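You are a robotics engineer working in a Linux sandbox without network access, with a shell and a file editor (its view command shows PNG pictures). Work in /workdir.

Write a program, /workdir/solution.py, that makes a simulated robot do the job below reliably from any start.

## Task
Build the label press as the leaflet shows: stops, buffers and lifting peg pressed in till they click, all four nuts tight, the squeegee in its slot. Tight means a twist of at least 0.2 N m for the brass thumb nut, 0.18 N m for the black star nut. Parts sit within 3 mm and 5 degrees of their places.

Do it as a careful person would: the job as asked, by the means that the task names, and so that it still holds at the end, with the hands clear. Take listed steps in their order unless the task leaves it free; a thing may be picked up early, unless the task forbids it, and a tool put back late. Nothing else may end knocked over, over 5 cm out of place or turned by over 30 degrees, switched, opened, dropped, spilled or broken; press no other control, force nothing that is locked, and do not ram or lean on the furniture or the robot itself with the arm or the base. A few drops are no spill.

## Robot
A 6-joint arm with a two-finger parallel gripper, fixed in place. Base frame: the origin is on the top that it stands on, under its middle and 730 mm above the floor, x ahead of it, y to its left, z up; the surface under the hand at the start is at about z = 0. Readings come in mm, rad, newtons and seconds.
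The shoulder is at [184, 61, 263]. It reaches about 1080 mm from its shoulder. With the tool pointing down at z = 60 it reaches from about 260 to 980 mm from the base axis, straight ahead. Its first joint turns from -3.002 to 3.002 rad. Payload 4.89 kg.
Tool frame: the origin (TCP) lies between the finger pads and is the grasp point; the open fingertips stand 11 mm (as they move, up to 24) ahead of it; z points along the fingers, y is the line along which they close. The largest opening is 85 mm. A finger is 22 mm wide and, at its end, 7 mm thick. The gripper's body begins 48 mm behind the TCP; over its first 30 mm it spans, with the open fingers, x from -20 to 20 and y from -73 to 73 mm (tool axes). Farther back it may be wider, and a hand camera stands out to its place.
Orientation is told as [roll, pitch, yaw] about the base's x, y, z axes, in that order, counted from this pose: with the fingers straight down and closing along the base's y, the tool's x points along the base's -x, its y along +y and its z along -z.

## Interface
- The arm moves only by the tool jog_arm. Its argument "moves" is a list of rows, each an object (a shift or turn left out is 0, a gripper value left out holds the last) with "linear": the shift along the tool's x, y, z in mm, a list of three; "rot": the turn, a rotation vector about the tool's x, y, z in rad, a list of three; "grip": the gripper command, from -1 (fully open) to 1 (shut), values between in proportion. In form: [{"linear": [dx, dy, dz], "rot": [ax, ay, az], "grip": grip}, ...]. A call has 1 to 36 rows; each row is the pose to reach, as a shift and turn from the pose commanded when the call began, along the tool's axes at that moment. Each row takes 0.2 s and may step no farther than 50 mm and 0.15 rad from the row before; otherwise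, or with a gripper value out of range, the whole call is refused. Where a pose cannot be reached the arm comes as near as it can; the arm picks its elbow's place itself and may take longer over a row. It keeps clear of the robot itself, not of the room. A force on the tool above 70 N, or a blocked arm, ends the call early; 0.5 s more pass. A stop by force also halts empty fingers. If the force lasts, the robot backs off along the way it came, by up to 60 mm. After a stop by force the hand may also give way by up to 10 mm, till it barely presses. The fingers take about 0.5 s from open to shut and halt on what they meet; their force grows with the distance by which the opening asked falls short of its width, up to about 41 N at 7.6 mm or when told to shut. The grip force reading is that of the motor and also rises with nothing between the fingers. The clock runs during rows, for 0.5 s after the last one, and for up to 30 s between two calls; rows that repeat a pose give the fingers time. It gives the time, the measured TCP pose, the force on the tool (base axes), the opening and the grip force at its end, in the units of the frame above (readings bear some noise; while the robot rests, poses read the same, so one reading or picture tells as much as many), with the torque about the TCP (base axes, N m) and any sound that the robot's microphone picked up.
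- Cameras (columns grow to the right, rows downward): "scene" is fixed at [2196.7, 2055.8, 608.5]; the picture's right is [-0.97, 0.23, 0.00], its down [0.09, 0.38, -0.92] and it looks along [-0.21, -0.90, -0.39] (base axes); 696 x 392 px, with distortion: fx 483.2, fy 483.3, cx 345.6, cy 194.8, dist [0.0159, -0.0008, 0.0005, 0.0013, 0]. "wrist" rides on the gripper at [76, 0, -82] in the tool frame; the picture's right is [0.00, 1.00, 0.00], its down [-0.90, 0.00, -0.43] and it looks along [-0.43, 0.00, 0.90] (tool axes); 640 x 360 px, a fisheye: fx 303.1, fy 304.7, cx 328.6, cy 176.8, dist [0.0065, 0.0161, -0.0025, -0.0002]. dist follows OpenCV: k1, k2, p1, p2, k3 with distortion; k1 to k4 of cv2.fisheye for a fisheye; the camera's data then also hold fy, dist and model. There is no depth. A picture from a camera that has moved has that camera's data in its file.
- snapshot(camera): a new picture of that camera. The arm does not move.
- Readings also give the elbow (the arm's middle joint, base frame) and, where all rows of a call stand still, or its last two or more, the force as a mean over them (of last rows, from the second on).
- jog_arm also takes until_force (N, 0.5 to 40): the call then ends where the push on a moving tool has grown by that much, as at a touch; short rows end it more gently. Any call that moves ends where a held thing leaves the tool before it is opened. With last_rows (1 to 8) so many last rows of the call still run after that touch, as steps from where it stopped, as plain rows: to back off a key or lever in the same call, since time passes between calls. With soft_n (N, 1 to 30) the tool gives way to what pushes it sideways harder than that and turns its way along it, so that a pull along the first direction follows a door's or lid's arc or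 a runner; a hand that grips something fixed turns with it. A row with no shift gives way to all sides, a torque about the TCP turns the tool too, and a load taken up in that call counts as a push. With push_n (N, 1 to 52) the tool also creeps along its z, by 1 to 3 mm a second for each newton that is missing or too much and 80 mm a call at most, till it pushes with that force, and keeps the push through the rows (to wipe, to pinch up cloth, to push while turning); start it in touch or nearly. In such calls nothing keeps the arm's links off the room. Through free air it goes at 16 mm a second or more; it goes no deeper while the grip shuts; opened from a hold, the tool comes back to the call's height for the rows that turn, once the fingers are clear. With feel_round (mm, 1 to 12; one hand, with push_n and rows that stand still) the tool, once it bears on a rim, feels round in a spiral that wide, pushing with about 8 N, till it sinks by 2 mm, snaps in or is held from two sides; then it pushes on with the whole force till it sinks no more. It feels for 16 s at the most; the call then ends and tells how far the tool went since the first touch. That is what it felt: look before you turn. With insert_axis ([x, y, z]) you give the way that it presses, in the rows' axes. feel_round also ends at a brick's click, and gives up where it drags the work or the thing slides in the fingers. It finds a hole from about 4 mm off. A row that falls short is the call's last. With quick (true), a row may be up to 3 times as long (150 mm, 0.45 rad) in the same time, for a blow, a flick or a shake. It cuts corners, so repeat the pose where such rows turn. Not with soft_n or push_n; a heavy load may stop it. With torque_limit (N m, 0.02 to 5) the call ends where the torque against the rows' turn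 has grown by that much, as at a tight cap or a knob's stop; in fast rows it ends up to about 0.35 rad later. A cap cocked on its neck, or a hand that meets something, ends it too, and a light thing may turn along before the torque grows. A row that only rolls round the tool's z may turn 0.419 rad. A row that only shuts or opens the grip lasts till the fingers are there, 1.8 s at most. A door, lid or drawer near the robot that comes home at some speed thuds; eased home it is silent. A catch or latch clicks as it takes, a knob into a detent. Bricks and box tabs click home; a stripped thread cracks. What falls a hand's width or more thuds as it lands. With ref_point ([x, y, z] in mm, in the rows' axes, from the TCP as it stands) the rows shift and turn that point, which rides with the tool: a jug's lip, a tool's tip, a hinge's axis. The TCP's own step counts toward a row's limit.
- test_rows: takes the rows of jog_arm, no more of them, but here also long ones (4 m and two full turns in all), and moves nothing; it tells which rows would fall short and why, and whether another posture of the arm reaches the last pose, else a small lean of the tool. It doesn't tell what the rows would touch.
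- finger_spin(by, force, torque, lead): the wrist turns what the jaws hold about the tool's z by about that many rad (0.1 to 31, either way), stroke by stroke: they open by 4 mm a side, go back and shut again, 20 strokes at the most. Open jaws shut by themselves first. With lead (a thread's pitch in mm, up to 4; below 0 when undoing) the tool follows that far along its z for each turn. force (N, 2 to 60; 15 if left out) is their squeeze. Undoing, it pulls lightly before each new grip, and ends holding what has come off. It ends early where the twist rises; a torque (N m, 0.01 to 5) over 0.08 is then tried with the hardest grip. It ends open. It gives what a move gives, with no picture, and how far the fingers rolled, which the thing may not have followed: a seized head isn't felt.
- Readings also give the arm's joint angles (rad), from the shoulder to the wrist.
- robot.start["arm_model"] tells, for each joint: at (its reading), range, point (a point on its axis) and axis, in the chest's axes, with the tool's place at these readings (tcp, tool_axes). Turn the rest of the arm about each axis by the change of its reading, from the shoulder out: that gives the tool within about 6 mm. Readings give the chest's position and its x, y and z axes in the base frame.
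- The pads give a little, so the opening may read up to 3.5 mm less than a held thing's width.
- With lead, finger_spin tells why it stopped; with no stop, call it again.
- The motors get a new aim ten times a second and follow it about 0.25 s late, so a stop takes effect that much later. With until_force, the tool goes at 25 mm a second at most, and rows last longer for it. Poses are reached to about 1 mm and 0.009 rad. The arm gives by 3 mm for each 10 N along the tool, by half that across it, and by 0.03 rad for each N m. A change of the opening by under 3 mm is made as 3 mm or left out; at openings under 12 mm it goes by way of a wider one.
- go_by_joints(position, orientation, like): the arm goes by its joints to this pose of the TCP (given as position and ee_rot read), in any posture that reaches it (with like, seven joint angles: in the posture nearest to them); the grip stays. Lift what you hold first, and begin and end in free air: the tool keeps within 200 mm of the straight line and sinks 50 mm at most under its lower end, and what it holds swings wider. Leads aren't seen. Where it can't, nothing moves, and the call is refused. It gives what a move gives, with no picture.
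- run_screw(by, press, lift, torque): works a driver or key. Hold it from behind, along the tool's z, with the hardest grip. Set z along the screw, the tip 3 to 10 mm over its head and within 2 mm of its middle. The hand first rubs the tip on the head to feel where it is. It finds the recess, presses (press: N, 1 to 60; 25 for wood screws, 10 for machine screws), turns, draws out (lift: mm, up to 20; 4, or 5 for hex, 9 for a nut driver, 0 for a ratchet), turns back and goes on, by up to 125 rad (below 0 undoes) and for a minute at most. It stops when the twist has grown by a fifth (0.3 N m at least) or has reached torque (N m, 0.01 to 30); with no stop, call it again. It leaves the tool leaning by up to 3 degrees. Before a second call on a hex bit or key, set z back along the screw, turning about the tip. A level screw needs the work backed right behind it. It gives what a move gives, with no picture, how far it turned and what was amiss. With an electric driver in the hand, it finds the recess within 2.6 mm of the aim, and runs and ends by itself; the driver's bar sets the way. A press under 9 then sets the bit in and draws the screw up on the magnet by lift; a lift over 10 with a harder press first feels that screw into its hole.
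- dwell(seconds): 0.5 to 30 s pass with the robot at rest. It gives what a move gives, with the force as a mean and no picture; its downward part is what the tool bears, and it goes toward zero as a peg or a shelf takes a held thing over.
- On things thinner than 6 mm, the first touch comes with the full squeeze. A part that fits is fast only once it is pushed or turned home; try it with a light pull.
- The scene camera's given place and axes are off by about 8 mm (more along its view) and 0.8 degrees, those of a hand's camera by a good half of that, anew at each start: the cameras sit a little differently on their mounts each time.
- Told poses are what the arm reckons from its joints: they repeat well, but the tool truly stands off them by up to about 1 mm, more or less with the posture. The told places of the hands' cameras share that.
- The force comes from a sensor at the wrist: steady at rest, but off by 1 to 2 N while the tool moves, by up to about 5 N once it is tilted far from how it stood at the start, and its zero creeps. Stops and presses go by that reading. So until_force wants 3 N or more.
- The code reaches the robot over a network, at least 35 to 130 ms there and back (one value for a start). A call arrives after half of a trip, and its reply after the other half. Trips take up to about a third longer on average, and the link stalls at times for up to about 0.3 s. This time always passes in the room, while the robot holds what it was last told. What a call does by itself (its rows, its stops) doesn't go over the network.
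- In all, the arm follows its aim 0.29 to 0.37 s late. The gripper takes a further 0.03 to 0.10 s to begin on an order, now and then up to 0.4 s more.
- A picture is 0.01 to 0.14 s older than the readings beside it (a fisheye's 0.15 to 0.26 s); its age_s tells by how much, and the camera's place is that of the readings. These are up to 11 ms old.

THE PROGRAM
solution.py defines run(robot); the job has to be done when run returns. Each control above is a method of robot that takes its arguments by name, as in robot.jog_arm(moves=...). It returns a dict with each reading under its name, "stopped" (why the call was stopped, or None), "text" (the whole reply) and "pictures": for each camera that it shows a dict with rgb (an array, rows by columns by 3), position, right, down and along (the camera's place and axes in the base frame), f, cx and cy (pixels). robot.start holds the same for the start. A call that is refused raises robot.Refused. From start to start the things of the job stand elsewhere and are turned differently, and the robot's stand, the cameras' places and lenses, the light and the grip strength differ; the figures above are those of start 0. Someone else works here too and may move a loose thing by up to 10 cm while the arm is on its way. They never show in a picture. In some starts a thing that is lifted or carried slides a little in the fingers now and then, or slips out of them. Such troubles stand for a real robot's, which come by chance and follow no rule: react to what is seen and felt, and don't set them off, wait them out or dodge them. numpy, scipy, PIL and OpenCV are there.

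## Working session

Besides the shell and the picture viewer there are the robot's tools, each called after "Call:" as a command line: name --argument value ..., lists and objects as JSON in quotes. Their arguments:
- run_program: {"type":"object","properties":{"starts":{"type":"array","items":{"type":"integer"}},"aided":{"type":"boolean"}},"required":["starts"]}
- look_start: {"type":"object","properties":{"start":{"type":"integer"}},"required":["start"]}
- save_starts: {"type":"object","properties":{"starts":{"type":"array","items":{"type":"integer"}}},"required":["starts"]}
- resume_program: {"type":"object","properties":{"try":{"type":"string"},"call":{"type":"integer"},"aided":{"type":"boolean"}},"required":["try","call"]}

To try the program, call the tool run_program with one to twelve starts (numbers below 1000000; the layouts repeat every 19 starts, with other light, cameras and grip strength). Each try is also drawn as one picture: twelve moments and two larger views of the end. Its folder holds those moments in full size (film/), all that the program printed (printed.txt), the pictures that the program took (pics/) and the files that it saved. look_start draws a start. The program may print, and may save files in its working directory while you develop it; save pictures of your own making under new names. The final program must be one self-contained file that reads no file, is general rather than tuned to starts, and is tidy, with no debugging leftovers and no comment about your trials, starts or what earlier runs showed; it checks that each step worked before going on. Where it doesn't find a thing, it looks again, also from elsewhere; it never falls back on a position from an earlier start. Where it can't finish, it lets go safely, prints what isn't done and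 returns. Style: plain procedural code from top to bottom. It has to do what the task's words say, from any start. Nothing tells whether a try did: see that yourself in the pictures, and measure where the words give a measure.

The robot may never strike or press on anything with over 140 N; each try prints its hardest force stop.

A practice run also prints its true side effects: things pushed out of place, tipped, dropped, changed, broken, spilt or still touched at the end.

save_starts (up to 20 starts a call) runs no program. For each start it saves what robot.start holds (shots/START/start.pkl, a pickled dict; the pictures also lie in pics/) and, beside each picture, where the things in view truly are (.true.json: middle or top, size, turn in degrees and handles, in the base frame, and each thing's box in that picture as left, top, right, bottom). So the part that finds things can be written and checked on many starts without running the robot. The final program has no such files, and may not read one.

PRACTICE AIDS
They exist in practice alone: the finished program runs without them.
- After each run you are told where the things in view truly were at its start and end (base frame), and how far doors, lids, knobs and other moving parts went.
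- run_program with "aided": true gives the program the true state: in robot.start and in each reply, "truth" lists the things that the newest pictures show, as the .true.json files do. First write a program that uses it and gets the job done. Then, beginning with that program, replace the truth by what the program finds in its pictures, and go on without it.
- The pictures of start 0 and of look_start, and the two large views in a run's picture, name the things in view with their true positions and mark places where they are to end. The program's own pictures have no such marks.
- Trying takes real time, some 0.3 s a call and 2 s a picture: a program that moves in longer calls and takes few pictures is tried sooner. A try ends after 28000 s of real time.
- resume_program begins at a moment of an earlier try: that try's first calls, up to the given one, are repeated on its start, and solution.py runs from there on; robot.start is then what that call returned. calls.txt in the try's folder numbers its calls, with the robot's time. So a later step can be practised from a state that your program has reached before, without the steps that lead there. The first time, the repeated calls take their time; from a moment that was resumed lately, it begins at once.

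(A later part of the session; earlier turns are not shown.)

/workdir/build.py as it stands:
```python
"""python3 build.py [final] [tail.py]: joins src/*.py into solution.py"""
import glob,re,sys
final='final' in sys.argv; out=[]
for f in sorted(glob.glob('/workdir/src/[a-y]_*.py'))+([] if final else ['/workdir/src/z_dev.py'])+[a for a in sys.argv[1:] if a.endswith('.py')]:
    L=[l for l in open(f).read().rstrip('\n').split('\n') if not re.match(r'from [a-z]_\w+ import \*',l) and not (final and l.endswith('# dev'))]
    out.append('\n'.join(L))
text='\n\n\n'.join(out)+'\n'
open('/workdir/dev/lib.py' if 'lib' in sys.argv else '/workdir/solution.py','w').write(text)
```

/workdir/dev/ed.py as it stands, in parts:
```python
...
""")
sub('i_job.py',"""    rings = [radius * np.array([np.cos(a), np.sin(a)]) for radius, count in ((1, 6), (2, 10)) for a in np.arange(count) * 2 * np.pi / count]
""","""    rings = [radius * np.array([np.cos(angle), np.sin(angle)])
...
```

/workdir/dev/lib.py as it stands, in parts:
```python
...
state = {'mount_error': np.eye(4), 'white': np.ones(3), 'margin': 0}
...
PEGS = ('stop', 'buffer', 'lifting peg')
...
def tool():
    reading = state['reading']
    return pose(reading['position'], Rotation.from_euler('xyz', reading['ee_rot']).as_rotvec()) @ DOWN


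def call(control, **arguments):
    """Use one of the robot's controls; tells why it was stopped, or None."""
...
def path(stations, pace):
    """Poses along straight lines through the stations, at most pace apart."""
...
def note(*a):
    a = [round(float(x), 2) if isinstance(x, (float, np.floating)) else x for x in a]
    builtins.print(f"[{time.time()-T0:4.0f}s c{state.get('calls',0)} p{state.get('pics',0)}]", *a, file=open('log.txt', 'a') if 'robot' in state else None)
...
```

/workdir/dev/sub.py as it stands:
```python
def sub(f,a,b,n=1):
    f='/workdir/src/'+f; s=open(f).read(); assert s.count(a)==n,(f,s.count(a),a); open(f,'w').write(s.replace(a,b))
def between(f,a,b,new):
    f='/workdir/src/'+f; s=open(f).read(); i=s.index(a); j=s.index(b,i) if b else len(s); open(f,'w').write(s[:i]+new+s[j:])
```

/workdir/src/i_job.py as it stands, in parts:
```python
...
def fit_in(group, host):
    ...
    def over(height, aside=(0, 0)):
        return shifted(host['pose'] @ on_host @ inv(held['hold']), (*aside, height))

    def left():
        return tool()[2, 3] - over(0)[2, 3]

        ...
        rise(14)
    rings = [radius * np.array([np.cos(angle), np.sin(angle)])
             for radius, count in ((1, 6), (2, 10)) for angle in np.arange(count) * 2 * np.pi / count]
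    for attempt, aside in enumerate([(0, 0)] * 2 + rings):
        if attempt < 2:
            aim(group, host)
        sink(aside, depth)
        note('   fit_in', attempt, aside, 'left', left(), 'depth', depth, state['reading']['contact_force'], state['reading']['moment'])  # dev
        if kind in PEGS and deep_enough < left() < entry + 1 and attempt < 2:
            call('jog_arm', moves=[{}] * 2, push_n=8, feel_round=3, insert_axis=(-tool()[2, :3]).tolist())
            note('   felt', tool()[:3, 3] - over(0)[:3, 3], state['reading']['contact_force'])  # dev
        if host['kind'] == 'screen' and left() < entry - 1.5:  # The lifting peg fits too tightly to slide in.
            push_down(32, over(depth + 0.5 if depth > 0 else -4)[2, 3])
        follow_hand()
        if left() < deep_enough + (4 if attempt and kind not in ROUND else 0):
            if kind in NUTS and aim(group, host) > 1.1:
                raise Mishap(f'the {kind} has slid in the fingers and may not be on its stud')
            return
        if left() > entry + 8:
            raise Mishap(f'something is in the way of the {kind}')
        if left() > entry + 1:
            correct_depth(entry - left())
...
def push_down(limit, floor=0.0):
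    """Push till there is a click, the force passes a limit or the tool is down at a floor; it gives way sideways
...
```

```bash
cd /workdir; cat src/h_plan.py src/g_world.py; cat dev/exp1.txt; cat dev/y9.py
```

```text
from g_world import *
# ---------------------------------------------------------------- choosing a grip

OPENING = 7
TOPPLING = pose((0, 0, 8.3), (0, 0.97, 0))  # The strip, let go so, falls from its edge onto its face.
MAP_CORNER, MAP_SIZE = np.array([0, -1200]), np.array([900, 1600])

# Where the fingers may take hold of each part: a solid, and the axis along which they close on it.
HANDLES = {
    **{kind: [(SHAPES[kind][0], Y)] for kind in NUTS},
    **{kind: [(SHAPES[kind][0], Y), (SHAPES[kind][-1], Y), (box(-3, 3, -3, 3, *length), Z)]
       for kind, length in zip(PEGS, ((-8.7, 11), (-8.7, 13), (-9.5, 23.7)))},
    'shim': [(SHAPES['shim'][0], axis) for axis in (X, Y)],
    'keeper': [(SHAPES['keeper'][0], axis) for axis in (X, Y, Z)],
    'block': [(box(-33, 33, -13, 13, 0, 14.8), axis) for axis in (X, Y)],
    'hinge bar': [(box(-9.7, 9.7, -85, 85, 8, 19.7), X)],
    'screen': list(zip(SHAPES['screen'][1:5], (Y, Y, X, X))),
    'strip': [(SHAPES['strip'][0], axis) for axis in (X, Z)],
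    'squeegee': [(SHAPES['squeegee'][0], Y), (box(-45, 45, -8, 8, 0, 58), Z)],
}


def symmetries(kind):
    """The turns that leave a part as it was."""
    if kind in ROUND:
        return [flat(0, 0, 0, k * np.pi / 12) for k in range(24)]
    axes = (Z, X, Y) if kind in ('shim', 'keeper', 'strip') else (Z,) if kind in ('block', 'squeegee') else ()
    return [np.eye(4)] + [pose(turn=np.pi * axis) for axis in axes]


@functools.lru_cache(None)
def hand_points(width):
    """Points on the fingers' ends, on their links and on the hand's body, as the hand opens from a grip."""
    fingers = moved(finger_shape(width + OPENING), pose((0, 0, fingertip(width) - fingertip(width + OPENING))))
    ends = [(sort, place @ pose(-np.sign(place[1, 3]) * Y), half + Y) for sort, place, half in fingers[:2]]
    ends = skin(ends, 3.7)
    is_low = ends[:, 2] > fingertip(width) - 20
    return ends[is_low], np.r_[ends[~is_low][::4], skin(fingers[2:], 9)], skin(HAND_BODY, 16)


@functools.lru_cache(None)
def grips(kind):
    """The ways to grip a part: the tool's poses in its frame, the widths between the pads, what each costs, and
    whether it is firm; one that is not takes hold with a corner of the pads."""
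    found = []
    for (sort, place, half), across in HANDLES[kind]:
        width, (a, b) = 2 * half @ across, [axis for axis in (X, Y, Z) if axis @ across == 0]
        if 'rod' in sort:
            face = apply(place, grid([0], [0], np.arange(0.25 - half[2], half[2], 0.5)))
            ideal, angles = min(len(face), 20), np.arange(13)
            slides, depths = (1.3, 2.6, 4, 6, 8, 9.5, 11), (2, 3, 3.7, 4.4, 5.2, 6, 7, 8.5, 10, 12, 14)
        else:
            face = apply(place, grid(*(np.arange(0.5 - h, h) if h else [0] for h in half * (1 - across))))
            ideal = np.minimum(np.sort([2 * half @ a, 2 * half @ b]), (15, 20)).prod()
            angles = np.arange(1 if kind in PEGS else 24)
            slides, depths = (4, 8, 13, 22, 35, 48, 60), (4, 5.5, 7, 8.5, 10, 12, 14, 16)
        hand = np.concatenate(hand_points(width))
        for angle, slide in grid(angles * np.pi / 12, np.r_[0, slides, np.negative(slides)]):
            along = np.cos(angle) * b + np.sin(angle) * a
            side = np.cross(across, along)
            under = face[np.abs((face - place[:3, 3]) @ side - slide) < 10]
            for depth in depths if len(under) else ():
                tip = (under @ along).min() - 0.4 + depth
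                pressed = under[under @ along < tip]
                G = np.eye(4)
                G[:3, :3] = np.c_[side, across, along]
                G[:3, 3] = place[:3, 3] + slide * side + (tip - fingertip(width) - place[:3, 3] @ along) * along
                share = len(pressed) / ideal
                if share < (0.4 if 'rod' in sort else 0.15) or distances(SHAPES[kind], apply(G, hand)).min() < 1.2:
                    continue
                off_centre = (pressed.mean(0) - G[:3, 3]) @ side
                cost = 9 * max(1 - share, 0) ** 2 + 0.02 * off_centre ** 2 + 0.04 * size(pressed.mean(0)[:2])
                cost += 0.02 * width + 0.5 * abs(np.sin(2 * angle)) + 0.5 * max(5 - depth, 0)
                found += [(G @ flat(0, 0, 0, flip), width, cost, share >= 0.4) for flip in (0, np.pi)]
    return tuple(np.array(column) for column in zip(*found))


def height_maps(shape, margin=0):
    """For each of some distances, a map of the highest surface within that distance and a margin of each point."""
    top = np.zeros(MAP_SIZE, np.float32)
    for points in sorted(map(hull, solids(shape)), key=lambda points: points[:, 2].max()):
        outline = cv2.convexHull(np.int32(16 * (points[:, :2] - MAP_CORNER)[:, ::-1]))
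        cv2.fillConvexPoly(top, outline, points[:, 2].max(), shift=4)
    forms = {r: cv2.MORPH_ELLIPSE if r < 5 else cv2.MORPH_RECT for r in (0, 1, 2, 4, 8, 35)}
    return {r: cv2.dilate(top, cv2.getStructuringElement(form, (2 * (r + margin) + 1,) * 2)) for r, form in forms.items()}


def placed(poses, points):
    return np.float32(points) @ np.float32(poses[:, :3, :3]).transpose(0, 2, 1) + np.float32(poses[:, None, :3, 3])


def sunk(points, *maps):
    """For each map and set of points, how far the lowest of the points is under the map's surface."""
    cells = np.clip(np.int32(points[..., :2] - MAP_CORNER + 0.5), 0, MAP_SIZE - 1)
    return [(top[cells[..., 0], cells[..., 1]] - points[..., 2]).max(1) for top in maps]


def crowding(poses, widths, maps, allowance, roll=0.0):
    """What it costs to put the hand at each pose, with the last joint near an angle, and by how much it has to
    stay higher, within an allowance."""
    lean, slant = np.arccos(np.clip(-poses[:, 2, 2], -1, 1)), np.arcsin(np.clip(np.abs(poses[:, 2, 1]), 0, 1))
    cost, lift = np.full(len(poses), np.inf), np.zeros(len(poses))
    for width in np.unique(widths):
        ends, links, body = hand_points(width)
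        chosen = np.flatnonzero((lean < 1.15) & (slant < 0.7) & (widths == width))
        chosen = chosen[sunk(placed(poses[chosen], ends[::7]), maps[1])[0] + 0.9 <= allowance]
        tight, close, clear = sunk(placed(poses[chosen], ends), maps[1], maps[2], maps[4])
        links_tight, links_clear = sunk(placed(poses[chosen], links), maps[4], maps[8])
        need = np.max([tight + 0.9, links_tight + 1.5, sunk(placed(poses[chosen], body), maps[8])[0] + 4, 0 * tight], 0)
        T = poses[chosen]
        T[:, 2, 3] += need
        reached, rolls, arm = arm_at(T)
        spare = np.minimum(room(arm) - LINK, room(placed(T, HAND_OUTLINE)) - 6)
        is_fine = (need <= allowance) & reached & (spare > 2) & (sunk(arm - np.outer(LINK_HEIGHTS, Z), maps[35])[0] < 0)
        cost[chosen] = np.where(is_fine, 0.4 * need + 1.5 * (close > need) + 0.6 * (clear > need) + 0.5 * (links_clear > need)
                                + 0.4 * np.maximum(tight + 2 - need, 0) + 0.06 * (rolls - roll) ** 2
                                + 0.15 * np.maximum(15 - spare, 0), np.inf)
        lift[chosen] = need
    return cost + 1.5 * lean ** 2 + 4 * slant ** 2, lift


def ways_to_hold(part, T, usable, allowance, roll=0.0, margin=0):
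    """For each usable grip, the best of the turns of a part at T that look alike: its cost, the turn, and the lift."""
    kind, (G, widths, _, _) = part['kind'], grips(part['kind'])
    maps, turns = height_maps(scenery(part, *things('leaflet')), margin), np.array(symmetries(kind))
    if kind in ROUND:
        turns = flat(0, 0, 0, np.arctan2(T[2, 1], T[2, 0])) @ turns
    costs, lifts = np.full((len(turns), len(G)), np.inf), np.zeros((len(turns), len(G)))
    for k, turn in enumerate(turns):
        costs[k, usable], lifts[k, usable] = crowding(T @ turn @ G[usable], widths[usable], maps, allowance, roll)
    choice = costs.argmin(0), np.arange(len(G))
    return costs[choice], turns[choice[0]], lifts[choice]


def over_grip(T, height):
    """The pose by some height over T from which the pads slide down to T in their own planes."""
    up = Z - T[2, 1] * T[:3, 1]
    return shifted(T, height * up / up[2])


def plan_picks(part, firmly=True):
    is_firm = grips(part['kind'])[3]
    return ways_to_hold(part, part['pose'], is_firm | (not firmly), 0.6, margin=state['margin'])


def plan_move(part, picks, place, allowance, to_spin=False):
    """The best of the picks with which to put a part at a place, or None; it may be let go above the place by an
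    allowance. A nut that is to be spun has to be held along the tool's axis."""
    G, widths, total, _ = grips(part['kind'])
    total = total + picks[0]
    if to_spin:
        total[(G[:, 2, 2] > -0.999) | (size(G[:, :2, 3]) > 0.1)] = np.inf
    if not np.isfinite(total.min()):
        return None
    costs, turns, lifts = ways_to_hold(part, place, np.isfinite(total), allowance, -0.3 * to_spin)
    total = total + 1.3 * costs
    for j in np.argsort(total)[:min(np.isfinite(total).sum(), 60):4]:
        pick, load = part['pose'] @ picks[1][j] @ G[j], apply(inv(G[j]), corners(SHAPES[part['kind']]))
        if route(pick, place @ turns[j] @ G[j], load) and route(tool(), over_grip(pick, 45)):
            return {'spin': picks[1][j], 'rise': picks[2][j], 'grip': G[j], 'width': widths[j],
                    'place': place, 'turn': turns[j], 'lift': lifts[j]}
    return None


def rack_places(part):
    """The rack's empty holes, those with the most room round them first."""
    others = [middle(thing) for thing in loose(*PARTS) if thing is not part] + [1e3 * Z]
    places = [board['pose'] @ pose((x, y, 21)) for board in things('fittings board') for x, y in RACK_HOLES]
    gaps = [size(others - T[:3, 3]).min() for T in places]
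    return [places[i] for i in np.argsort(gaps)[::-1] if gaps[i] > 20]


def flat_places(part):
    """The ways to lay a part on the roomiest spots of the boards."""
    kind, span = part['kind'], span_of(part['kind'])
    top = height_maps(scenery(part, *things('leaflet')))[0][::4, ::4]

    def highest(field, reach):
        return cv2.dilate(field, cv2.getStructuringElement(cv2.MORPH_ELLIPSE, (2 * int(reach / 4) + 1,) * 2))

    spots = np.c_[grid(*map(range, top.shape)) * 4 + MAP_CORNER, top.ravel()]
    is_flat = (highest(top, span + 14) + highest(-top, span + 14) < 1) & (np.abs(top - 9) < 2)
    cost = sum(highest(top, span + reach) - top for reach in (25, 45, 80)).ravel() + 0.25 * np.abs(spots[:, 0] - 480)
    cost += 0.02 * size(spots - part['pose'][:3, 3]) + 3 * np.maximum(np.abs(size(spots[:, :2] - FOOT[:2]) - 560) - 230, 0)
    cost[~is_flat.ravel()] = np.inf
    ways = sorted(rests(kind)[kind in PEGS:3], key=lambda T: -T[2, 2]) if kind != 'strip' else [np.eye(4), TOPPLING]
    for _ in range(3):
        if np.isfinite(cost.min()):
            spot = spots[cost.argmin()]
            cost[size(spots - spot) < 70] = np.inf
            yaws = (1.6, -1.6, 3.1, 0) if kind in ROUND else (1.6, 0, 0.8, -0.8)
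            yield from (flat(*spot, yaw) @ rest for rest in ways for yaw in yaws)


def plan_way(part, goal, halts, firmly=True):
    """The first move of a part toward its goal, or None; it may be put down on the way so many times, and has to
    be if it is not gripped firmly."""
    kind, picks = part['kind'], plan_picks(part, firmly)
    plan = plan_move(part, picks, goal, ENTRY[kind][1], kind in NUTS) if firmly else None
    if plan or halts == 0:
        return plan
    for place in (rack_places(part)[:3] if kind in PEGS else []) + [*flat_places(part)] * (halts > (kind in PEGS)):
        plan = plan_move(part, picks, place, ENTRY[kind][1] if kind in PEGS and place[2, 2] > 0.9 else 1.5)
        if plan:
            was, part['pose'] = part['pose'], place
            onward = kind == 'strip' or plan_way(part, goal, halts - 1)
            part['pose'] = was
            if onward:
                return plan
    return None


def plan_nudge(part):
    """A level shift that takes a part out from between its neighbours and no nearer to falling off the table."""
    was, start, maps = part['pose'], middle(part), height_maps(scenery(part))
    points = inside_of(part['kind'], was)

    def trouble(shift):
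        way = np.concatenate([points + t * shift for t in (0.25, 0.5, 0.75, 1)])
        in_the_way = np.mean(sunk(way[:, None], maps[0])[0] > 0)
        hemmed_in = np.mean(np.array(sunk(points[:, None] + shift, maps[4], maps[8])) > 0)
        overhang = max(min(inside_table(start), 35) - inside_table(start + shift), 0)
        return 100 * in_the_way + 10 * hemmed_in + 0.5 * overhang + 0.04 * size(shift)

    def grip_cost(shift):
        part['pose'] = shifted(was, shift)
        cost = (grips(part['kind'])[2] + ways_to_hold(part, part['pose'], grips(part['kind'])[3], 0.6, margin=2)[0]).min()
        part['pose'] = was
        return min(cost, 20)

    shifts = [length * flat(0, 0, 0, k * np.pi / 8)[:3, 0] for length in (12, 17, 22, 35, 55, 80) for k in range(16)]
    return min(sorted(shifts, key=trouble)[:20], key=lambda shift: trouble(shift) + grip_cost(shift))
from f_move import *
# ---------------------------------------------------------------- looking round

BENCH = np.array([430.0, -400]), np.array([330.0, 600])
LARGE = ('hinge bar', 'screen', 'strip', 'squeegee')
SMALL = tuple(kind for kind in PARTS if kind not in LARGE)

# For each board: the parts that it holds, its place along the table, and over what reach and from how high to look.
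BOARDS = {'fittings board': (SMALL, 300, (195, 185), 240), 'screen board': (LARGE, -300, (250, 280), 270)}


def loose(*kinds):
    return [thing for thing in things(*kinds) if not thing.get('built')]


def press_so_far():
    return [thing for thing in state['things'] if thing.get('built')]


def forget(gone):
    state['things'] = [thing for thing in state['things'] if not any(thing is other for other in gone)]


def look_over(centre, reach, height, yaw=0.0):
    """Views that show each point of an area from two places or more."""
    rows, columns = np.maximum(np.round(2 * np.array(reach) / height / (0.62, 0.8)), (1, 2))
    views = []
    for i in np.arange(1, 2 * rows, 2) / rows - 1:
        for j in (np.arange(1, 2 * columns, 2) / columns - 1)[::-1 if len(views) // columns % 2 else 1]:
            x = centre[0] + i * reach[0]
            eye = x, centre[1] + j * max(reach[1], 110), height
            views.append(look_from(eye, (x, centre[1] + 0.7 * j * reach[1], 20), yaw))
    return views


def renew_parts(views, centre, reach, kinds):
    """Replace what is known of the loose parts in an area by what the views show."""
    forget([thing for thing in loose(*kinds) if all(np.abs(middle(thing)[:2] - centre) < np.subtract(reach, 12))])
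    wanted = {kind: PARTS[kind][0] - len(things(kind)) for kind in kinds}
    state['things'] += find_parts(views, wanted, centre, reach, state['things'])


def renew_board(views, name, centre, reach):
    known = things(name)
    forget(known)
    for board in known:
        board['pose'], board['score'] = fit(views, SHAPES[name], board['pose'], LEVEL, scenery(), (6, 4, 2.5, 2))
    board = best(known + [find_fixture(views, name, centre, reach, scenery())])
    if board['score'] > 0.35:
        state['things'].append(board)


def survey_board(name, yaw=0.0):
    """Look over a board, and find it and the parts on and round it."""
    kinds, offset, reach, height = BOARDS[name]
    centre = apply(state['table'], (0, offset, 0))[:2]
    views = look_over(centre, reach, height, yaw)
    renew_board(views, name, centre, (280, 280))
    renew_parts(views, centre, np.add(reach, 20), kinds)
    for thing in things(name): note('  board', describe(thing))  # dev


def fit_together(views, group, fitted, T, slack, reaches=(6, 4, 2.5, 1.5)):
    """Move a group of things as one, by the edges of some of them; tells whether they are where they were."""
    others = near(scenery(*fitted), T[:3, 3], 250)
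    found, share = fit(views, moved(shape_of(*fitted), inv(T)), T, slack, others, reaches)
    note('   refit', fitted[0]['kind'], len(fitted), (inv(T) @ found)[:3, 3], turn_of(inv(T) @ found) * 1000, share)  # dev
    for thing in group if share > 0.4 else ():
        thing['pose'] = found @ inv(T) @ thing['pose']
    return share > 0.4


def refit(views, group, host=None):
    """Correct the poses of the press or a board; what turns with the hinge has some play, and so has a host in that."""
    T, hinged = group[0]['pose'], [thing for thing in group if thing['kind'] in HINGED]
    fixed = [thing for thing in group if thing['kind'] not in HINGED]
    if not any(fit_together(views, group, fitted, flat(*T[:2, 3], 0, yaw_of(T)), (4, 4, 0.4, 0.002, 0.002, 0.03))
               for fitted in (fixed, group)):
        return False
    pivot, play = group[0]['pose'] @ flat(-64, 0, 0), (0.4, 2, 0.02, 1e-4, 1e-4, 0.008)
    if len(hinged) > 1:
        fit_together(views, hinged, hinged, pivot, play, (11, 7, 4, 2.5, 1.5))
    for thing in hinged:
        if thing is host or len(hinged) == 1:
            fit_together(views, [thing], [thing], pivot, play)
    return True


def check_fixture(group):
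    """Look where the press or a board stands, and find it again if it has been moved."""
    were = [thing['pose'] for thing in group]
    views = look_over(were[0][:2, 3], (150, 150), 330)
    if refit(views, group):
        return
    for found in (find_fixture(views, group[0]['kind'], were[0][:2, 3], (320, 320)).get('pose', were[0]), were[0]):
        for thing, was in zip(group, were):
            thing['pose'] = found @ inv(were[0]) @ was
        if refit(views, group):
            return


def search(kind, spot, views=()):
    """Look for the parts of a kind round a spot and then farther and farther out, till none is missing."""
    kinds = [other for other in PARTS if PARTS[other][1] == PARTS[kind][1]]
    span = span_of(kind)
    tiles = apply(state['table'], grid((-120, 90), np.arange(-480, 481, 240), [0]))[:, :2]
    tiles = tiles[np.argsort(size(tiles - spot[:2]))]
    for centre, reach in [(spot[:2], span + 45), (spot[:2], span + 150)] + [(tile, span + 140) for tile in tiles]:
        views = views or look_over(centre, (reach, reach), np.clip(2.3 * reach, 175, 250 + 0.6 * span))
        renew_parts(views, centre, (reach, reach), kinds)
        note('   search', kind, centre, reach, [describe(thing) for thing in loose(*kinds)])  # dev
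        if len(things(kind)) == PARTS[kind][0]:
            return
        views = ()


def find_base(views):
    """Find the base, and calibrate the camera on it from all round."""
    base = find_fixture(views, 'base', *BENCH)
    if base['score'] < 0.2:
        base = find_fixture(look_over(*BENCH, 400), 'base', *BENCH)
    if base['score'] < 0.2:
        raise Mishap('the base is not to be seen')
    centre = base['pose'][:3, 3]
    stands = ((0, 0, 260, 0), (90, 0, 270, 0), (0, -90, 260, -1.6), (0, 70, 280, -1.6), (-50, 0, 300, -3),
              (90, 0, 260, -3), (0, 60, 280, 1.2))
    close = [look_from(centre + stand[:3], centre, stand[3]) for stand in stands]
    for _ in range(3):
        base['pose'], share = fit(views + close, SHAPES['base'], base['pose'], LEVEL,
                                  reaches=(22, 22, 16, 12, 9, 7, 5, 3, 2, 1.5), calibrate=True)
        note('base', base['pose'][:3, 3], yaw_of(base['pose']), share, state['mount_error'][:3, 3], turn_of(state['mount_error']) * 1000)  # dev
        if share > 0.72:
            break
    if share < 0.55:
        raise Mishap('the base could not be measured')
    return dict(base, built=True)


def survey():
    """Find the leaflet, the base, the two boards and the parts on them."""
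    go(shifted(tool(), (390 - tool()[2, 3]) * Z), rest=0)
    overview = []
    for eye, point in [((400, y, 480), (400, y, 0)) for y in (-750, -420, -90)] + [((480, -420, 480), (200, -420, 60))]:
        go(aimed(np.array(eye, float), np.array(point, float), 0))
        overview.append(look())
    balance_white(overview)
    state['things'] = [find_leaflet(overview)]
    state['things'] = [find_base(overview), find_leaflet(overview)]
    renew_parts(overview, *BENCH, ['screen'])
    for name in BOARDS:
        renew_board(overview, name, *BENCH)
    state['table'] = find_table(overview, things('base', *BOARDS))
    for name in BOARDS:
        survey_board(name)
    for kinds, offset, _, _ in BOARDS.values():
        for kind in kinds:
            if len(things(kind)) < PARTS[kind][0]:
                search(kind, apply(state['table'], (0, offset, 0)))
    for thing in state['things']: note(describe(thing))  # dev
def run(robot):
    import os
    state.update(robot=robot, reading=robot.start, margin=0); state.update(pickle.loads(DATA))
    rng = np.random.default_rng(int.from_bytes(os.urandom(4), 'little'))
    host, part = things('screen')[0], loose('lifting peg')[0]
    goal = host['pose'] @ pose((84, 0, 18))
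    plan = plan_way(part, goal, 0)
    take(part, plan)
    held, entry = state['held'], 9.5
    on_host = inv(host['pose']) @ held['place'] @ held['turn']
    over = lambda h, aside=(0, 0): shifted(host['pose'] @ on_host @ inv(held['hold']), (*aside, h))
    left = lambda: tool()[2, 3] - over(0)[2, 3]
    travel(over(entry + 14), held_points())
    aim(press_so_far(), host)
    a = rng.uniform(0, 6.28); aside = RADIUS * np.array([np.cos(a), np.sin(a)])
    go(over(entry + 2, aside), pace=6, until_force=10)
    lower(over(-0.7, aside))
    l0 = left(); state['clicked'] = False
    push_down(32, over(-4)[2, 3])
    t = [x for x in robot.snapshot(camera='wrist')['truth'] if 'lifting' in x['name']]
    print('TRIAL aside', aside, 'x axis', tool()[:3, 0], 'touch', round(l0, 1), 'end', tool()[:3, 3] - over(0)[:3, 3], state['clicked'], state['reading']['finger_gap'], [(x['centre'], x['tilt']) for x in t])
RADIUS = 1.2
import glob,re,json,numpy as np
rows=[]
for f in sorted(glob.glob('/workdir/runs/0[345]*/log.txt')):
    run=f.split('/')[-2]
    if int(run[:3])<33: continue
    s=open(f).read()
    if 'STEP 18' not in s: continue
    s=s[s.index('STEP 18'):]; s=s[:s.index('STEP 19')] if 'STEP 19' in s else s
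    plans=re.findall(r"plan lifting peg .*? tilt (\d+) .*? \((.{6})",s)
    m=re.search(r"p(\d+)\]\s+fit_in 0 .*?left ([-\d.]+)",s)
    if not m: continue
    pics=sorted(glob.glob(f[:-7]+'pics/*wrist.json'),key=lambda x:int(x.split('/')[-1].split('_')[0]))
    j=json.load(open(pics[int(m.group(1))])); z=0.9*np.array(j['along'])-0.43*np.array(j['down']); lean=np.degrees(np.arccos(-z[2]/np.linalg.norm(z)))
    felt=re.findall(r'felt \[(.*?)\]',s); felt=[np.round([float(x) for x in t.split()],1).tolist() for t in felt[:1]]
    rows.append((round(lean),run,''.join(('U' if int(t)<20 else 'L')+('g' if 'goal' in g else 'h') for t,g in plans),m.group(2),felt,s.count('fit_in'),s.count('MISHAP')))
ups=[r for r in rows if r[0]<20]
print('axial',len(ups),'mishaps',[r for r in ups if r[-1]],'retries',[r[5] for r in ups if r[5]>1],'left',np.percentile([float(r[3]) for r in ups],[0,25,50,75,100]),'felt',[r[4] for r in ups if r[4]])
for r in sorted(rows):
    if r[0]>=20: print(*r)
```

```bash
cd /workdir; cp -r src src_bak5; python3 - <<'E'
import sys
sys.path.insert(0,'/workdir/dev')
from sub import *
sub('i_job.py', """        if kind in PEGS and deep_enough < left() < entry + 1 and attempt < 2:
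            call('jog_arm', moves=[{}] * 2, push_n=8, feel_round=3, insert_axis=(-tool()[2, :3]).tolist())
            note('   felt', tool()[:3, 3] - over(0)[:3, 3], state['reading']['contact_force'])  # dev
        if host['kind'] == 'screen' and left() < entry - 1.5:  # The lifting peg fits too tightly to slide in.
            push_down(32, over(depth + 0.5 if depth > 0 else -4)[2, 3])
""", """        if host['kind'] == 'screen' and left() < entry + 1:  # The lifting peg fits too tightly to slide in.
            push_down(32, over(depth + 0.5 if depth > 0 else -4)[2, 3])
        elif kind in PEGS and deep_enough < left() < entry + 1 and attempt < 2:
            call('jog_arm', moves=[{}] * 2, push_n=8, feel_round=3, insert_axis=(-tool()[2, :3]).tolist())
            note('   felt', tool()[:3, 3] - over(0)[:3, 3], state['reading']['contact_force'])  # dev
""")
E
python3 build.py; python3 dev/y9.py | tail -40
```

```text
axial 36 mishaps [(0, '033_start65', 'Ug', '8.96', [[-0.9, 0.4, 4.6]], 1, 1), (0, '033_start66', 'UgUg', '9.6', [[-2.5, -0.3, 7.6]], 19, 1), (0, '040_start89', 'UgUg', '7.52', [[-0.4, 1.9, 6.5]], 1, 1)] retries [19, 2] left [ 5.5     7.4875  8.35    9.185  11.5   ] felt [[[-0.9, 0.4, 4.6]], [[-2.5, -0.3, 7.6]], [[-0.0, 0.8, 4.7]], [[1.4, 0.4, 5.0]], [[1.1, 1.6, 6.2]], [[-0.9, -2.8, 3.8]], [[-2.1, -2.0, 4.0]], [[-0.0, 1.5, 5.0]], [[-0.7, 2.5, 3.8]], [[-0.2, 3.4, 3.4]], [[0.8, 0.9, 5.6]], [[0.5, 1.6, 3.7]], [[-0.2, -2.8, 4.8]], [[-0.4, 1.9, 6.5]], [[-1.3, 2.1, 7.1]], [[0.4, 1.0, 5.0]], [[0.2, -1.4, 7.7]], [[-2.1, -0.3, 4.5]], [[0.9, 1.7, 4.4]], [[-0.8, -1.9, 3.7]], [[1.0, 1.0, 4.6]], [[0.1, 0.7, 4.2]], [[-1.2, -1.8, 5.5]], [[-0.4, 1.2, 2.4]], [[-2.1, -1.0, 4.9]], [[0.8, 1.0, 4.8]], [[-1.4, -2.2, 7.4]], [[-0.8, -2.5, 6.8]], [[0.5, 0.8, 4.1]], [[-0.8, -2.7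, 7.2]]]
30 033_start69 Lg 6.69 [[0.1, -2.5, 4.5]] 1 0
30 040_start88 Lg 8.32 [[-3.8, 3.2, 6.1]] 1 0
30 048_start107 Lg 7.97 [[-0.6, -2.1, 5.0]] 1 0
44 042_start92 Lg 7.23 [[0.3, -0.9, 5.1]] 1 0
45 034_start71 LgLg 12.52 [[-1.3, -3.7, 5.0]] 19 1
45 034_start73 Lg 6.98 [[-1.1, -0.5, 4.7]] 1 0
45 041_start90 Lg 9.22 [[1.6, -2.1, 7.3]] 1 0
45 041_start92 Lg 5.72 [] 1 0
45 052_start111 Lg 7.65 [[-0.6, 0.2, 4.4]] 1 0
59 034_start83 LhLg 6.33 [] 1 0
60 034_start72 LgUg 11.23 [[1.6, -5.0, 4.3]] 2 1
60 034_start75 Lg 7.36 [[-0.2, 1.7, 4.4]] 1 0
60 036_start71 LhLg 5.55 [] 1 1
60 036_start72 Lg 7.3 [[-0.2, 0.7, 3.8]] 1 0
60 036_start77 Lg 7.57 [[1.1, 3.0, 4.4]] 1 1
60 039_start76 Lg 5.55 [] 1 0
60 041_start91 Lg 6.03 [] 1 0
60 041_start94 Lg 8.51 [[-0.5, -1.0, 2.6]] 1 0
60 042_start95 Lg 8.08 [[1.1, 0.1, 4.0]] 1 0
60 042_start96 Lg 8.45 [[-1.0, -0.9, 3.2]] 1 0
60 048_start109 Lg 6.85 [[-0.6, -1.4, 3.4]] 1 0
60 049_start115 Lg 8.83 [[0.5, 1.7, 6.9]] 1 0
60 049_start148 Lg 6.37 [] 1 0
60 050_start102 LhLg 8.4 [[1.0, -1.1, 5.3]] 1 0
60 050_start114 Lg 7.87 [[0.6, 2.1, 3.9]] 1 0
60 052_start113 LgLhLgLgLg 7.44 [[-7.7, 3.4, 6.2]] 5 4
```

Call:
run_program --starts '[113,132,128,133,129,134]'

```text
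start 113: the program ran to its end; ended at 1650 s after 553 calls; force stops 0; side effects: none; picture: runs/058_start113/film.png
truly, at the start (base frame, mm): press base middle [442.0, -339.0, 26.0], turned 90.0 degrees; blue shim middle [417.0, -129.0, 20.0], turned 90.0 degrees; white bearing block middle [317.0, -64.0, 16.0], turned -5.0 degrees; keeper plate middle [417.0, -9.0, 21.0], turned 90.0 degrees; blue shim middle [417.0, -69.0, 20.0], turned 90.0 degrees; white bearing block middle [330.0, 16.0, 16.0], turned 180.0 degrees; keeper plate middle [417.0, 51.0, 21.0], turned 90.0 degrees; hinge bar middle [529.0, -669.0, 31.0], turned 87.0 degrees; label screen middle [354.0, -728.0, 18.0], turned -116.0 degrees; orange clamp strip middle [596.0, -672.0, 21.0], turned 87.0 degrees; small squeegee middle [371.0, -557.0, 38.0], turned 87.0 degrees; red lay stop middle [524.0, -155.0, 16.0], turned -3.0 degrees; red lay stop middle [562.0, -105.0, 22.0], turned 90.0 degrees; red lay stop middle [562.0, -61.0, 22.0], turned 90.0 degrees; black buffer middle [562.0, -17.0, 23.0], turned 90.0 degrees; black buffer middle [562.0, 27.0, 23.0], turned 90.0 degrees
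truly, at the end (base frame, mm): press base middle [442.0, -337.0, 26.0], turned 89.0 degrees; blue shim middle [345.0, -437.0, 17.0], turned 89.0 degrees; white bearing block middle [345.0, -437.0, 26.0], turned 89.0 degrees; keeper plate middle [348.0, -235.0, 38.0], turned 89.0 degrees; white bearing block middle [348.0, -235.0, 26.0], turned 90.0 degrees; keeper plate middle [345.0, -436.0, 38.0], turned 89.0 degrees; hinge bar middle [364.0, -335.0, 41.0], turned 89.0 degrees; label screen middle [461.0, -337.0, 36.0], turned 89.0 degrees; orange clamp strip middle [377.0, -335.0, 49.0], turned 89.0 degrees; small squeegee middle [508.0, -231.0, 43.0], turned 89.0 degrees; brass thumb nut middle [326.0, -235.0, 50.0], turned 62.0 degrees; brass thumb nut middle [323.0, -437.0, 49.0], turned -2.0 degrees; black star nut middle [377.0, -380.0, 61.0], turned 34.0 degrees; black star nut middle [378.0, -290.0, 61.0], turned 81.0 degrees; yellow lifting peg middle [545.0, -338.0, 52.0], turned 7.0 degrees; fittings board middle [442.0, -39.0, 11.0], turned 90.0 degrees
truly, parts that move: white proof box left lid wing turns from 90 (shut) to 0 (open) degrees: 0 at the start, 0 to 0 on the way, 0 at the end; white proof box left side turns from 90 (shut) to 0 (open) degrees: 0 at the start, 0 to 0 on the way, 0 at the end; white proof box left front ear turns from 90 (shut) to 0 (open) degrees: -0 at the start, -0 to -0 on the way, -0 at the end; white proof box front wall turns from 90 (shut) to 0 (open) degrees: -0 at the start, -0 to -0 on the way, -0 at the end
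block: the block is not where it was
screen: the screen has shifted in the fingers
The press is built.

start 132: the program ran to its end; ended at 1536 s after 497 calls; force stops 0; side effects: none; picture: runs/058_start132/film.png
truly, at the start (base frame, mm): press base middle [442.0, -339.0, 26.0], turned 90.0 degrees; blue shim middle [417.0, -129.0, 20.0], turned 90.0 degrees; white bearing block middle [317.0, -64.0, 16.0], turned -5.0 degrees; keeper plate middle [417.0, -9.0, 21.0], turned 90.0 degrees; blue shim middle [417.0, -69.0, 20.0], turned 90.0 degrees; white bearing block middle [330.0, 16.0, 16.0], turned 180.0 degrees; keeper plate middle [417.0, 51.0, 21.0], turned 90.0 degrees; hinge bar middle [529.0, -669.0, 31.0], turned 87.0 degrees; label screen middle [354.0, -728.0, 18.0], turned -116.0 degrees; orange clamp strip middle [596.0, -672.0, 21.0], turned 87.0 degrees; small squeegee middle [371.0, -557.0, 38.0], turned 87.0 degrees; red lay stop middle [524.0, -155.0, 16.0], turned -3.0 degrees; red lay stop middle [562.0, -105.0, 22.0], turned 90.0 degrees; red lay stop middle [562.0, -61.0, 22.0], turned 90.0 degrees; black buffer middle [562.0, -17.0, 23.0], turned 90.0 degrees; black buffer middle [562.0, 27.0, 23.0], turned 90.0 degrees
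truly, at the end (base frame, mm): press base middle [441.0, -338.0, 26.0], turned 89.0 degrees; blue shim middle [345.0, -437.0, 17.0], turned 89.0 degrees; white bearing block middle [347.0, -236.0, 26.0], turned -91.0 degrees; keeper plate middle [348.0, -235.0, 38.0], turned 90.0 degrees; white bearing block middle [345.0, -438.0, 26.0], turned -90.0 degrees; keeper plate middle [345.0, -438.0, 38.0], turned 89.0 degrees; hinge bar middle [364.0, -337.0, 41.0], turned 90.0 degrees; label screen middle [461.0, -338.0, 36.0], turned 89.0 degrees; orange clamp strip middle [377.0, -337.0, 49.0], turned 89.0 degrees; small squeegee middle [506.0, -231.0, 43.0], turned 89.0 degrees; brass thumb nut middle [325.0, -235.0, 50.0], turned -81.0 degrees; brass thumb nut middle [323.0, -437.0, 50.0], turned 62.0 degrees; black star nut middle [377.0, -382.0, 61.0], turned 46.0 degrees; black star nut middle [378.0, -292.0, 61.0], turned 82.0 degrees; yellow lifting peg middle [545.0, -340.0, 52.0], turned -15.0 degrees; fittings board middle [442.0, -39.0, 11.0], turned 90.0 degrees
truly, parts that move: white proof box left lid wing turns from 90 (shut) to 0 (open) degrees: 0 at the start, 0 to 0 on the way, 0 at the end; white proof box left side turns from 90 (shut) to 0 (open) degrees: 0 at the start, 0 to 0 on the way, 0 at the end; white proof box left front ear turns from 90 (shut) to 0 (open) degrees: -0 at the start, -0 to -0 on the way, -0 at the end
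The press is built.

start 128: the program ran to its end; ended at 1584 s after 532 calls; force stops 0; side effects: none; picture: runs/058_start128/film.png
truly, at the start (base frame, mm): press base middle [441.0, -439.0, 26.0], turned 90.0 degrees; blue shim middle [416.0, -229.0, 20.0], turned 90.0 degrees; white bearing block middle [329.0, -194.0, 16.0], turned -180.0 degrees; keeper plate middle [416.0, -109.0, 21.0], turned 90.0 degrees; blue shim middle [416.0, -169.0, 20.0], turned 90.0 degrees; white bearing block middle [325.0, -109.0, 16.0], turned -77.0 degrees; keeper plate middle [416.0, -49.0, 21.0], turned 90.0 degrees; hinge bar middle [514.0, -769.0, 31.0], turned 92.0 degrees; label screen middle [326.0, -854.0, 18.0], turned -153.0 degrees; orange clamp strip middle [620.0, -740.0, 4.0], turned 87.0 degrees; small squeegee middle [417.0, -677.0, 38.0], turned 113.0 degrees; red lay stop middle [561.0, -248.0, 22.0], turned 90.0 degrees; red lay stop middle [440.0, -263.0, 16.0], turned 138.0 degrees; red lay stop middle [486.0, -212.0, 16.0], turned -143.0 degrees; black buffer middle [367.0, -268.0, 18.0], turned -76.0 degrees; black buffer middle [561.0, -72.0, 23.0], turned 90.0 degrees
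truly, at the end (base frame, mm): press base middle [441.0, -438.0, 26.0], turned 90.0 degrees; blue shim middle [345.0, -538.0, 17.0], turned 90.0 degrees; white bearing block middle [345.0, -538.0, 26.0], turned 90.0 degrees; keeper plate middle [347.0, -336.0, 38.0], turned 90.0 degrees; blue shim middle [347.0, -336.0, 17.0], turned 90.0 degrees; white bearing block middle [347.0, -336.0, 26.0], turned -90.0 degrees; keeper plate middle [345.0, -537.0, 38.0], turned 90.0 degrees; hinge bar middle [364.0, -436.0, 41.0], turned 90.0 degrees; label screen middle [461.0, -437.0, 36.0], turned 89.0 degrees; orange clamp strip middle [377.0, -436.0, 49.0], turned 90.0 degrees; small squeegee middle [506.0, -331.0, 43.0], turned -90.0 degrees; brass thumb nut middle [325.0, -336.0, 50.0], turned -172.0 degrees; brass thumb nut middle [323.0, -538.0, 50.0], turned -116.0 degrees; black star nut middle [377.0, -481.0, 61.0], turned -66.0 degrees; black star nut middle [377.0, -391.0, 61.0], turned -177.0 degrees; yellow lifting peg middle [545.0, -439.0, 52.0], turned 125.0 degrees
truly, parts that move: white proof box left side turns from 90 (shut) to 0 (open) degrees: 0 at the start, 0 to 0 on the way, 0 at the end; white proof box left lid wing turns from 90 (shut) to 0 (open) degrees: 0 at the start, 0 to 0 on the way, 0 at the end; white proof box lid flap turns from 90 (shut) to 0 (open) degrees: 0 at the start, 0 to 0 on the way, 0 at the end; white proof box front wall turns from 90 (shut) to 0 (open) degrees: -0 at the start, -0 to -0 on the way, -0 at the end; white proof box inner wall turns from 90 (shut) to 0 (open) degrees: -0 at the start, -0 to -0 on the way, -0 at the end; white proof box lid turns from 90 (shut) to 0 (open) degrees: 0 at the start, 0 to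 0 on the way, 0 at the end; white proof box right lid wing turns from 90 (shut) to 0 (open) degrees: 0 at the start, 0 to 0 on the way, 0 at the end
The press is built.

start 133: the program ran to its end; ended at 1678 s after 566 calls; force stops 0; side effects: none; picture: runs/058_start133/film.png
truly, at the start (base frame, mm): press base middle [441.0, -339.0, 26.0], turned 90.0 degrees; blue shim middle [416.0, -129.0, 20.0], turned 90.0 degrees; white bearing block middle [319.0, -79.0, 16.0], turned 77.0 degrees; keeper plate middle [416.0, -9.0, 21.0], turned 90.0 degrees; blue shim middle [416.0, -69.0, 20.0], turned 90.0 degrees; white bearing block middle [329.0, 16.0, 16.0], turned -180.0 degrees; keeper plate middle [416.0, 51.0, 21.0], turned 90.0 degrees; hinge bar middle [522.0, -627.0, 31.0], turned 93.0 degrees; label screen middle [316.0, -693.0, 18.0], turned 129.0 degrees; orange clamp strip middle [631.0, -597.0, 4.0], turned 95.0 degrees; small squeegee middle [354.0, -532.0, 38.0], turned 93.0 degrees; red lay stop middle [333.0, 71.0, 16.0], turned 12.0 degrees; red lay stop middle [456.0, -167.0, 16.0], turned 20.0 degrees; red lay stop middle [530.0, -59.0, 16.0], turned -65.0 degrees; black buffer middle [561.0, -17.0, 23.0], turned 90.0 degrees; black buffer middle [536.0, -122.0, 18.0], turned 165.0 degrees
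truly, at the end (base frame, mm): press base middle [441.0, -337.0, 26.0], turned 89.0 degrees; blue shim middle [345.0, -436.0, 16.0], turned 89.0 degrees; white bearing block middle [347.0, -235.0, 26.0], turned 89.0 degrees; keeper plate middle [348.0, -235.0, 38.0], turned 89.0 degrees; blue shim middle [347.0, -235.0, 17.0], turned 89.0 degrees; white bearing block middle [345.0, -437.0, 26.0], turned 89.0 degrees; keeper plate middle [345.0, -436.0, 38.0], turned 90.0 degrees; hinge bar middle [363.0, -335.0, 41.0], turned 90.0 degrees; label screen middle [461.0, -337.0, 36.0], turned 89.0 degrees; orange clamp strip middle [376.0, -336.0, 49.0], turned 89.0 degrees; small squeegee middle [507.0, -231.0, 43.0], turned 89.0 degrees; brass thumb nut middle [325.0, -234.0, 50.0], turned 73.0 degrees; brass thumb nut middle [323.0, -436.0, 50.0], turned -9.0 degrees; black star nut middle [377.0, -380.0, 61.0], turned -14.0 degrees; black star nut middle [377.0, -291.0, 61.0], turned 68.0 degrees; yellow lifting peg middle [545.0, -338.0, 52.0], turned -28.0 degrees
truly, parts that move: white proof box left side turns from 90 (shut) to 0 (open) degrees: 0 at the start, 0 to 0 on the way, 0 at the end; white proof box left lid wing turns from 90 (shut) to 0 (open) degrees: 0 at the start, 0 to 0 on the way, 0 at the end
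The press is built.

start 129: the program ran to its end; ended at 1522 s after 492 calls; force stops 0; side effects: none; picture: runs/058_start129/film.png
truly, at the start (base frame, mm): press base middle [442.0, -339.0, 26.0], turned 90.0 degrees; blue shim middle [417.0, -129.0, 20.0], turned 90.0 degrees; white bearing block middle [314.0, -123.0, 16.0], turned 45.0 degrees; keeper plate middle [417.0, -9.0, 21.0], turned 90.0 degrees; blue shim middle [417.0, -69.0, 20.0], turned 90.0 degrees; white bearing block middle [336.0, -6.0, 16.0], turned -42.0 degrees; keeper plate middle [417.0, 51.0, 21.0], turned 90.0 degrees; hinge bar middle [528.0, -620.0, 31.0], turned 93.0 degrees; label screen middle [357.0, -720.0, 18.0], turned 121.0 degrees; orange clamp strip middle [595.0, -617.0, 21.0], turned 93.0 degrees; small squeegee middle [360.0, -523.0, 38.0], turned 93.0 degrees; red lay stop middle [562.0, -149.0, 22.0], turned 90.0 degrees; red lay stop middle [562.0, -105.0, 22.0], turned 90.0 degrees; red lay stop middle [562.0, -61.0, 22.0], turned 90.0 degrees; black buffer middle [562.0, -17.0, 23.0], turned 90.0 degrees; black buffer middle [562.0, 27.0, 23.0], turned 90.0 degrees
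truly, at the end (base frame, mm): press base middle [442.0, -338.0, 26.0], turned 89.0 degrees; white bearing block middle [345.0, -438.0, 26.0], turned 89.0 degrees; keeper plate middle [348.0, -235.0, 38.0], turned 89.0 degrees; white bearing block middle [348.0, -236.0, 26.0], turned -91.0 degrees; keeper plate middle [345.0, -437.0, 38.0], turned 89.0 degrees; hinge bar middle [364.0, -337.0, 41.0], turned 89.0 degrees; label screen middle [461.0, -338.0, 36.0], turned 89.0 degrees; orange clamp strip middle [377.0, -337.0, 49.0], turned 90.0 degrees; small squeegee middle [507.0, -231.0, 43.0], turned 90.0 degrees; brass thumb nut middle [326.0, -235.0, 50.0], turned -14.0 degrees; black star nut middle [377.0, -382.0, 61.0], turned 41.0 degrees; black star nut middle [378.0, -292.0, 61.0], turned 11.0 degrees; yellow lifting peg middle [545.0, -339.0, 52.0], turned -43.0 degrees; press leaflet middle [174.0, -463.0, 133.0], turned 83.0 degrees; screen board middle [445.0, -624.0, 12.0], turned 93.0 degrees; fittings board middle [442.0, -39.0, 11.0], turned 90.0 degrees
truly, parts that move: white proof box left side turns from 90 (shut) to 0 (open) degrees: 0 at the start, 0 to 0 on the way, 0 at the end; white proof box back wall turns from 90 (shut) to 0 (open) degrees: -0 at the start, -0 to -0 on the way, -0 at the end; white proof box left lid wing turns from 90 (shut) to 0 (open) degrees: 0 at the start, 0 to 0 on the way, 0 at the end; white proof box front wall turns from 90 (shut) to 0 (open) degrees: -0 at the start, -0 to -0 on the way, -0 at the end
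The press is built.

start 134: the program ran to its end; ended at 1582 s after 538 calls; force stops 0; side effects: none; picture: runs/058_start134/film.png
truly, at the start (base frame, mm): press base middle [442.0, -389.0, 26.0], turned 90.0 degrees; blue shim middle [417.0, -179.0, 19.0], turned 90.0 degrees; white bearing block middle [329.0, -111.0, 16.0], turned 56.0 degrees; keeper plate middle [417.0, -59.0, 21.0], turned 90.0 degrees; blue shim middle [417.0, -119.0, 19.0], turned 90.0 degrees; white bearing block middle [330.0, -34.0, 16.0], turned -180.0 degrees; keeper plate middle [417.0, 1.0, 21.0], turned 90.0 degrees; hinge bar middle [508.0, -688.0, 31.0], turned 95.0 degrees; label screen middle [338.0, -797.0, 18.0], turned 44.0 degrees; orange clamp strip middle [603.0, -678.0, 14.0], turned 87.0 degrees; small squeegee middle [337.0, -598.0, 38.0], turned 95.0 degrees; red lay stop middle [562.0, -199.0, 22.0], turned 90.0 degrees; red lay stop middle [468.0, -215.0, 16.0], turned -79.0 degrees; red lay stop middle [322.0, -187.0, 16.0], turned 82.0 degrees; black buffer middle [532.0, -12.0, 18.0], turned -172.0 degrees; brass thumb nut middle [500.0, -119.0, 17.0], turned 90.0 degrees
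truly, at the end (base frame, mm): press base middle [441.0, -388.0, 26.0], turned 89.0 degrees; blue shim middle [345.0, -488.0, 16.0], turned 90.0 degrees; white bearing block middle [347.0, -286.0, 26.0], turned 89.0 degrees; keeper plate middle [347.0, -285.0, 37.0], turned 90.0 degrees; blue shim middle [347.0, -285.0, 16.0], turned 90.0 degrees; white bearing block middle [345.0, -488.0, 26.0], turned -90.0 degrees; keeper plate middle [345.0, -487.0, 37.0], turned 89.0 degrees; hinge bar middle [364.0, -388.0, 41.0], turned 90.0 degrees; label screen middle [461.0, -388.0, 36.0], turned 90.0 degrees; orange clamp strip middle [377.0, -388.0, 49.0], turned 90.0 degrees; small squeegee middle [507.0, -281.0, 43.0], turned 89.0 degrees; brass thumb nut middle [323.0, -487.0, 49.0], turned 62.0 degrees; brass thumb nut middle [325.0, -285.0, 49.0], turned 60.0 degrees; black star nut middle [378.0, -343.0, 61.0], turned 64.0 degrees; black star nut middle [377.0, -433.0, 61.0], turned 36.0 degrees; yellow lifting peg middle [544.0, -388.0, 52.0], turned -34.0 degrees
truly, parts that move: white proof box left lid wing turns from 90 (shut) to 0 (open) degrees: 0 at the start, 0 to 0 on the way, 0 at the end; white proof box lid turns from 90 (shut) to 0 (open) degrees: 0 at the start, 0 to 0 on the way, 0 at the end; white proof box lid flap turns from 90 (shut) to 0 (open) degrees: 0 at the start, 0 to 0 on the way, 0 at the end; white proof box back wall turns from 90 (shut) to 0 (open) degrees: -0 at the start, -0 to -0 on the way, -0 at the end; white proof box left side turns from 90 (shut) to 0 (open) degrees: 0 at the start, 0 to 0 on the way, 0 at the end
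The press is built.
```

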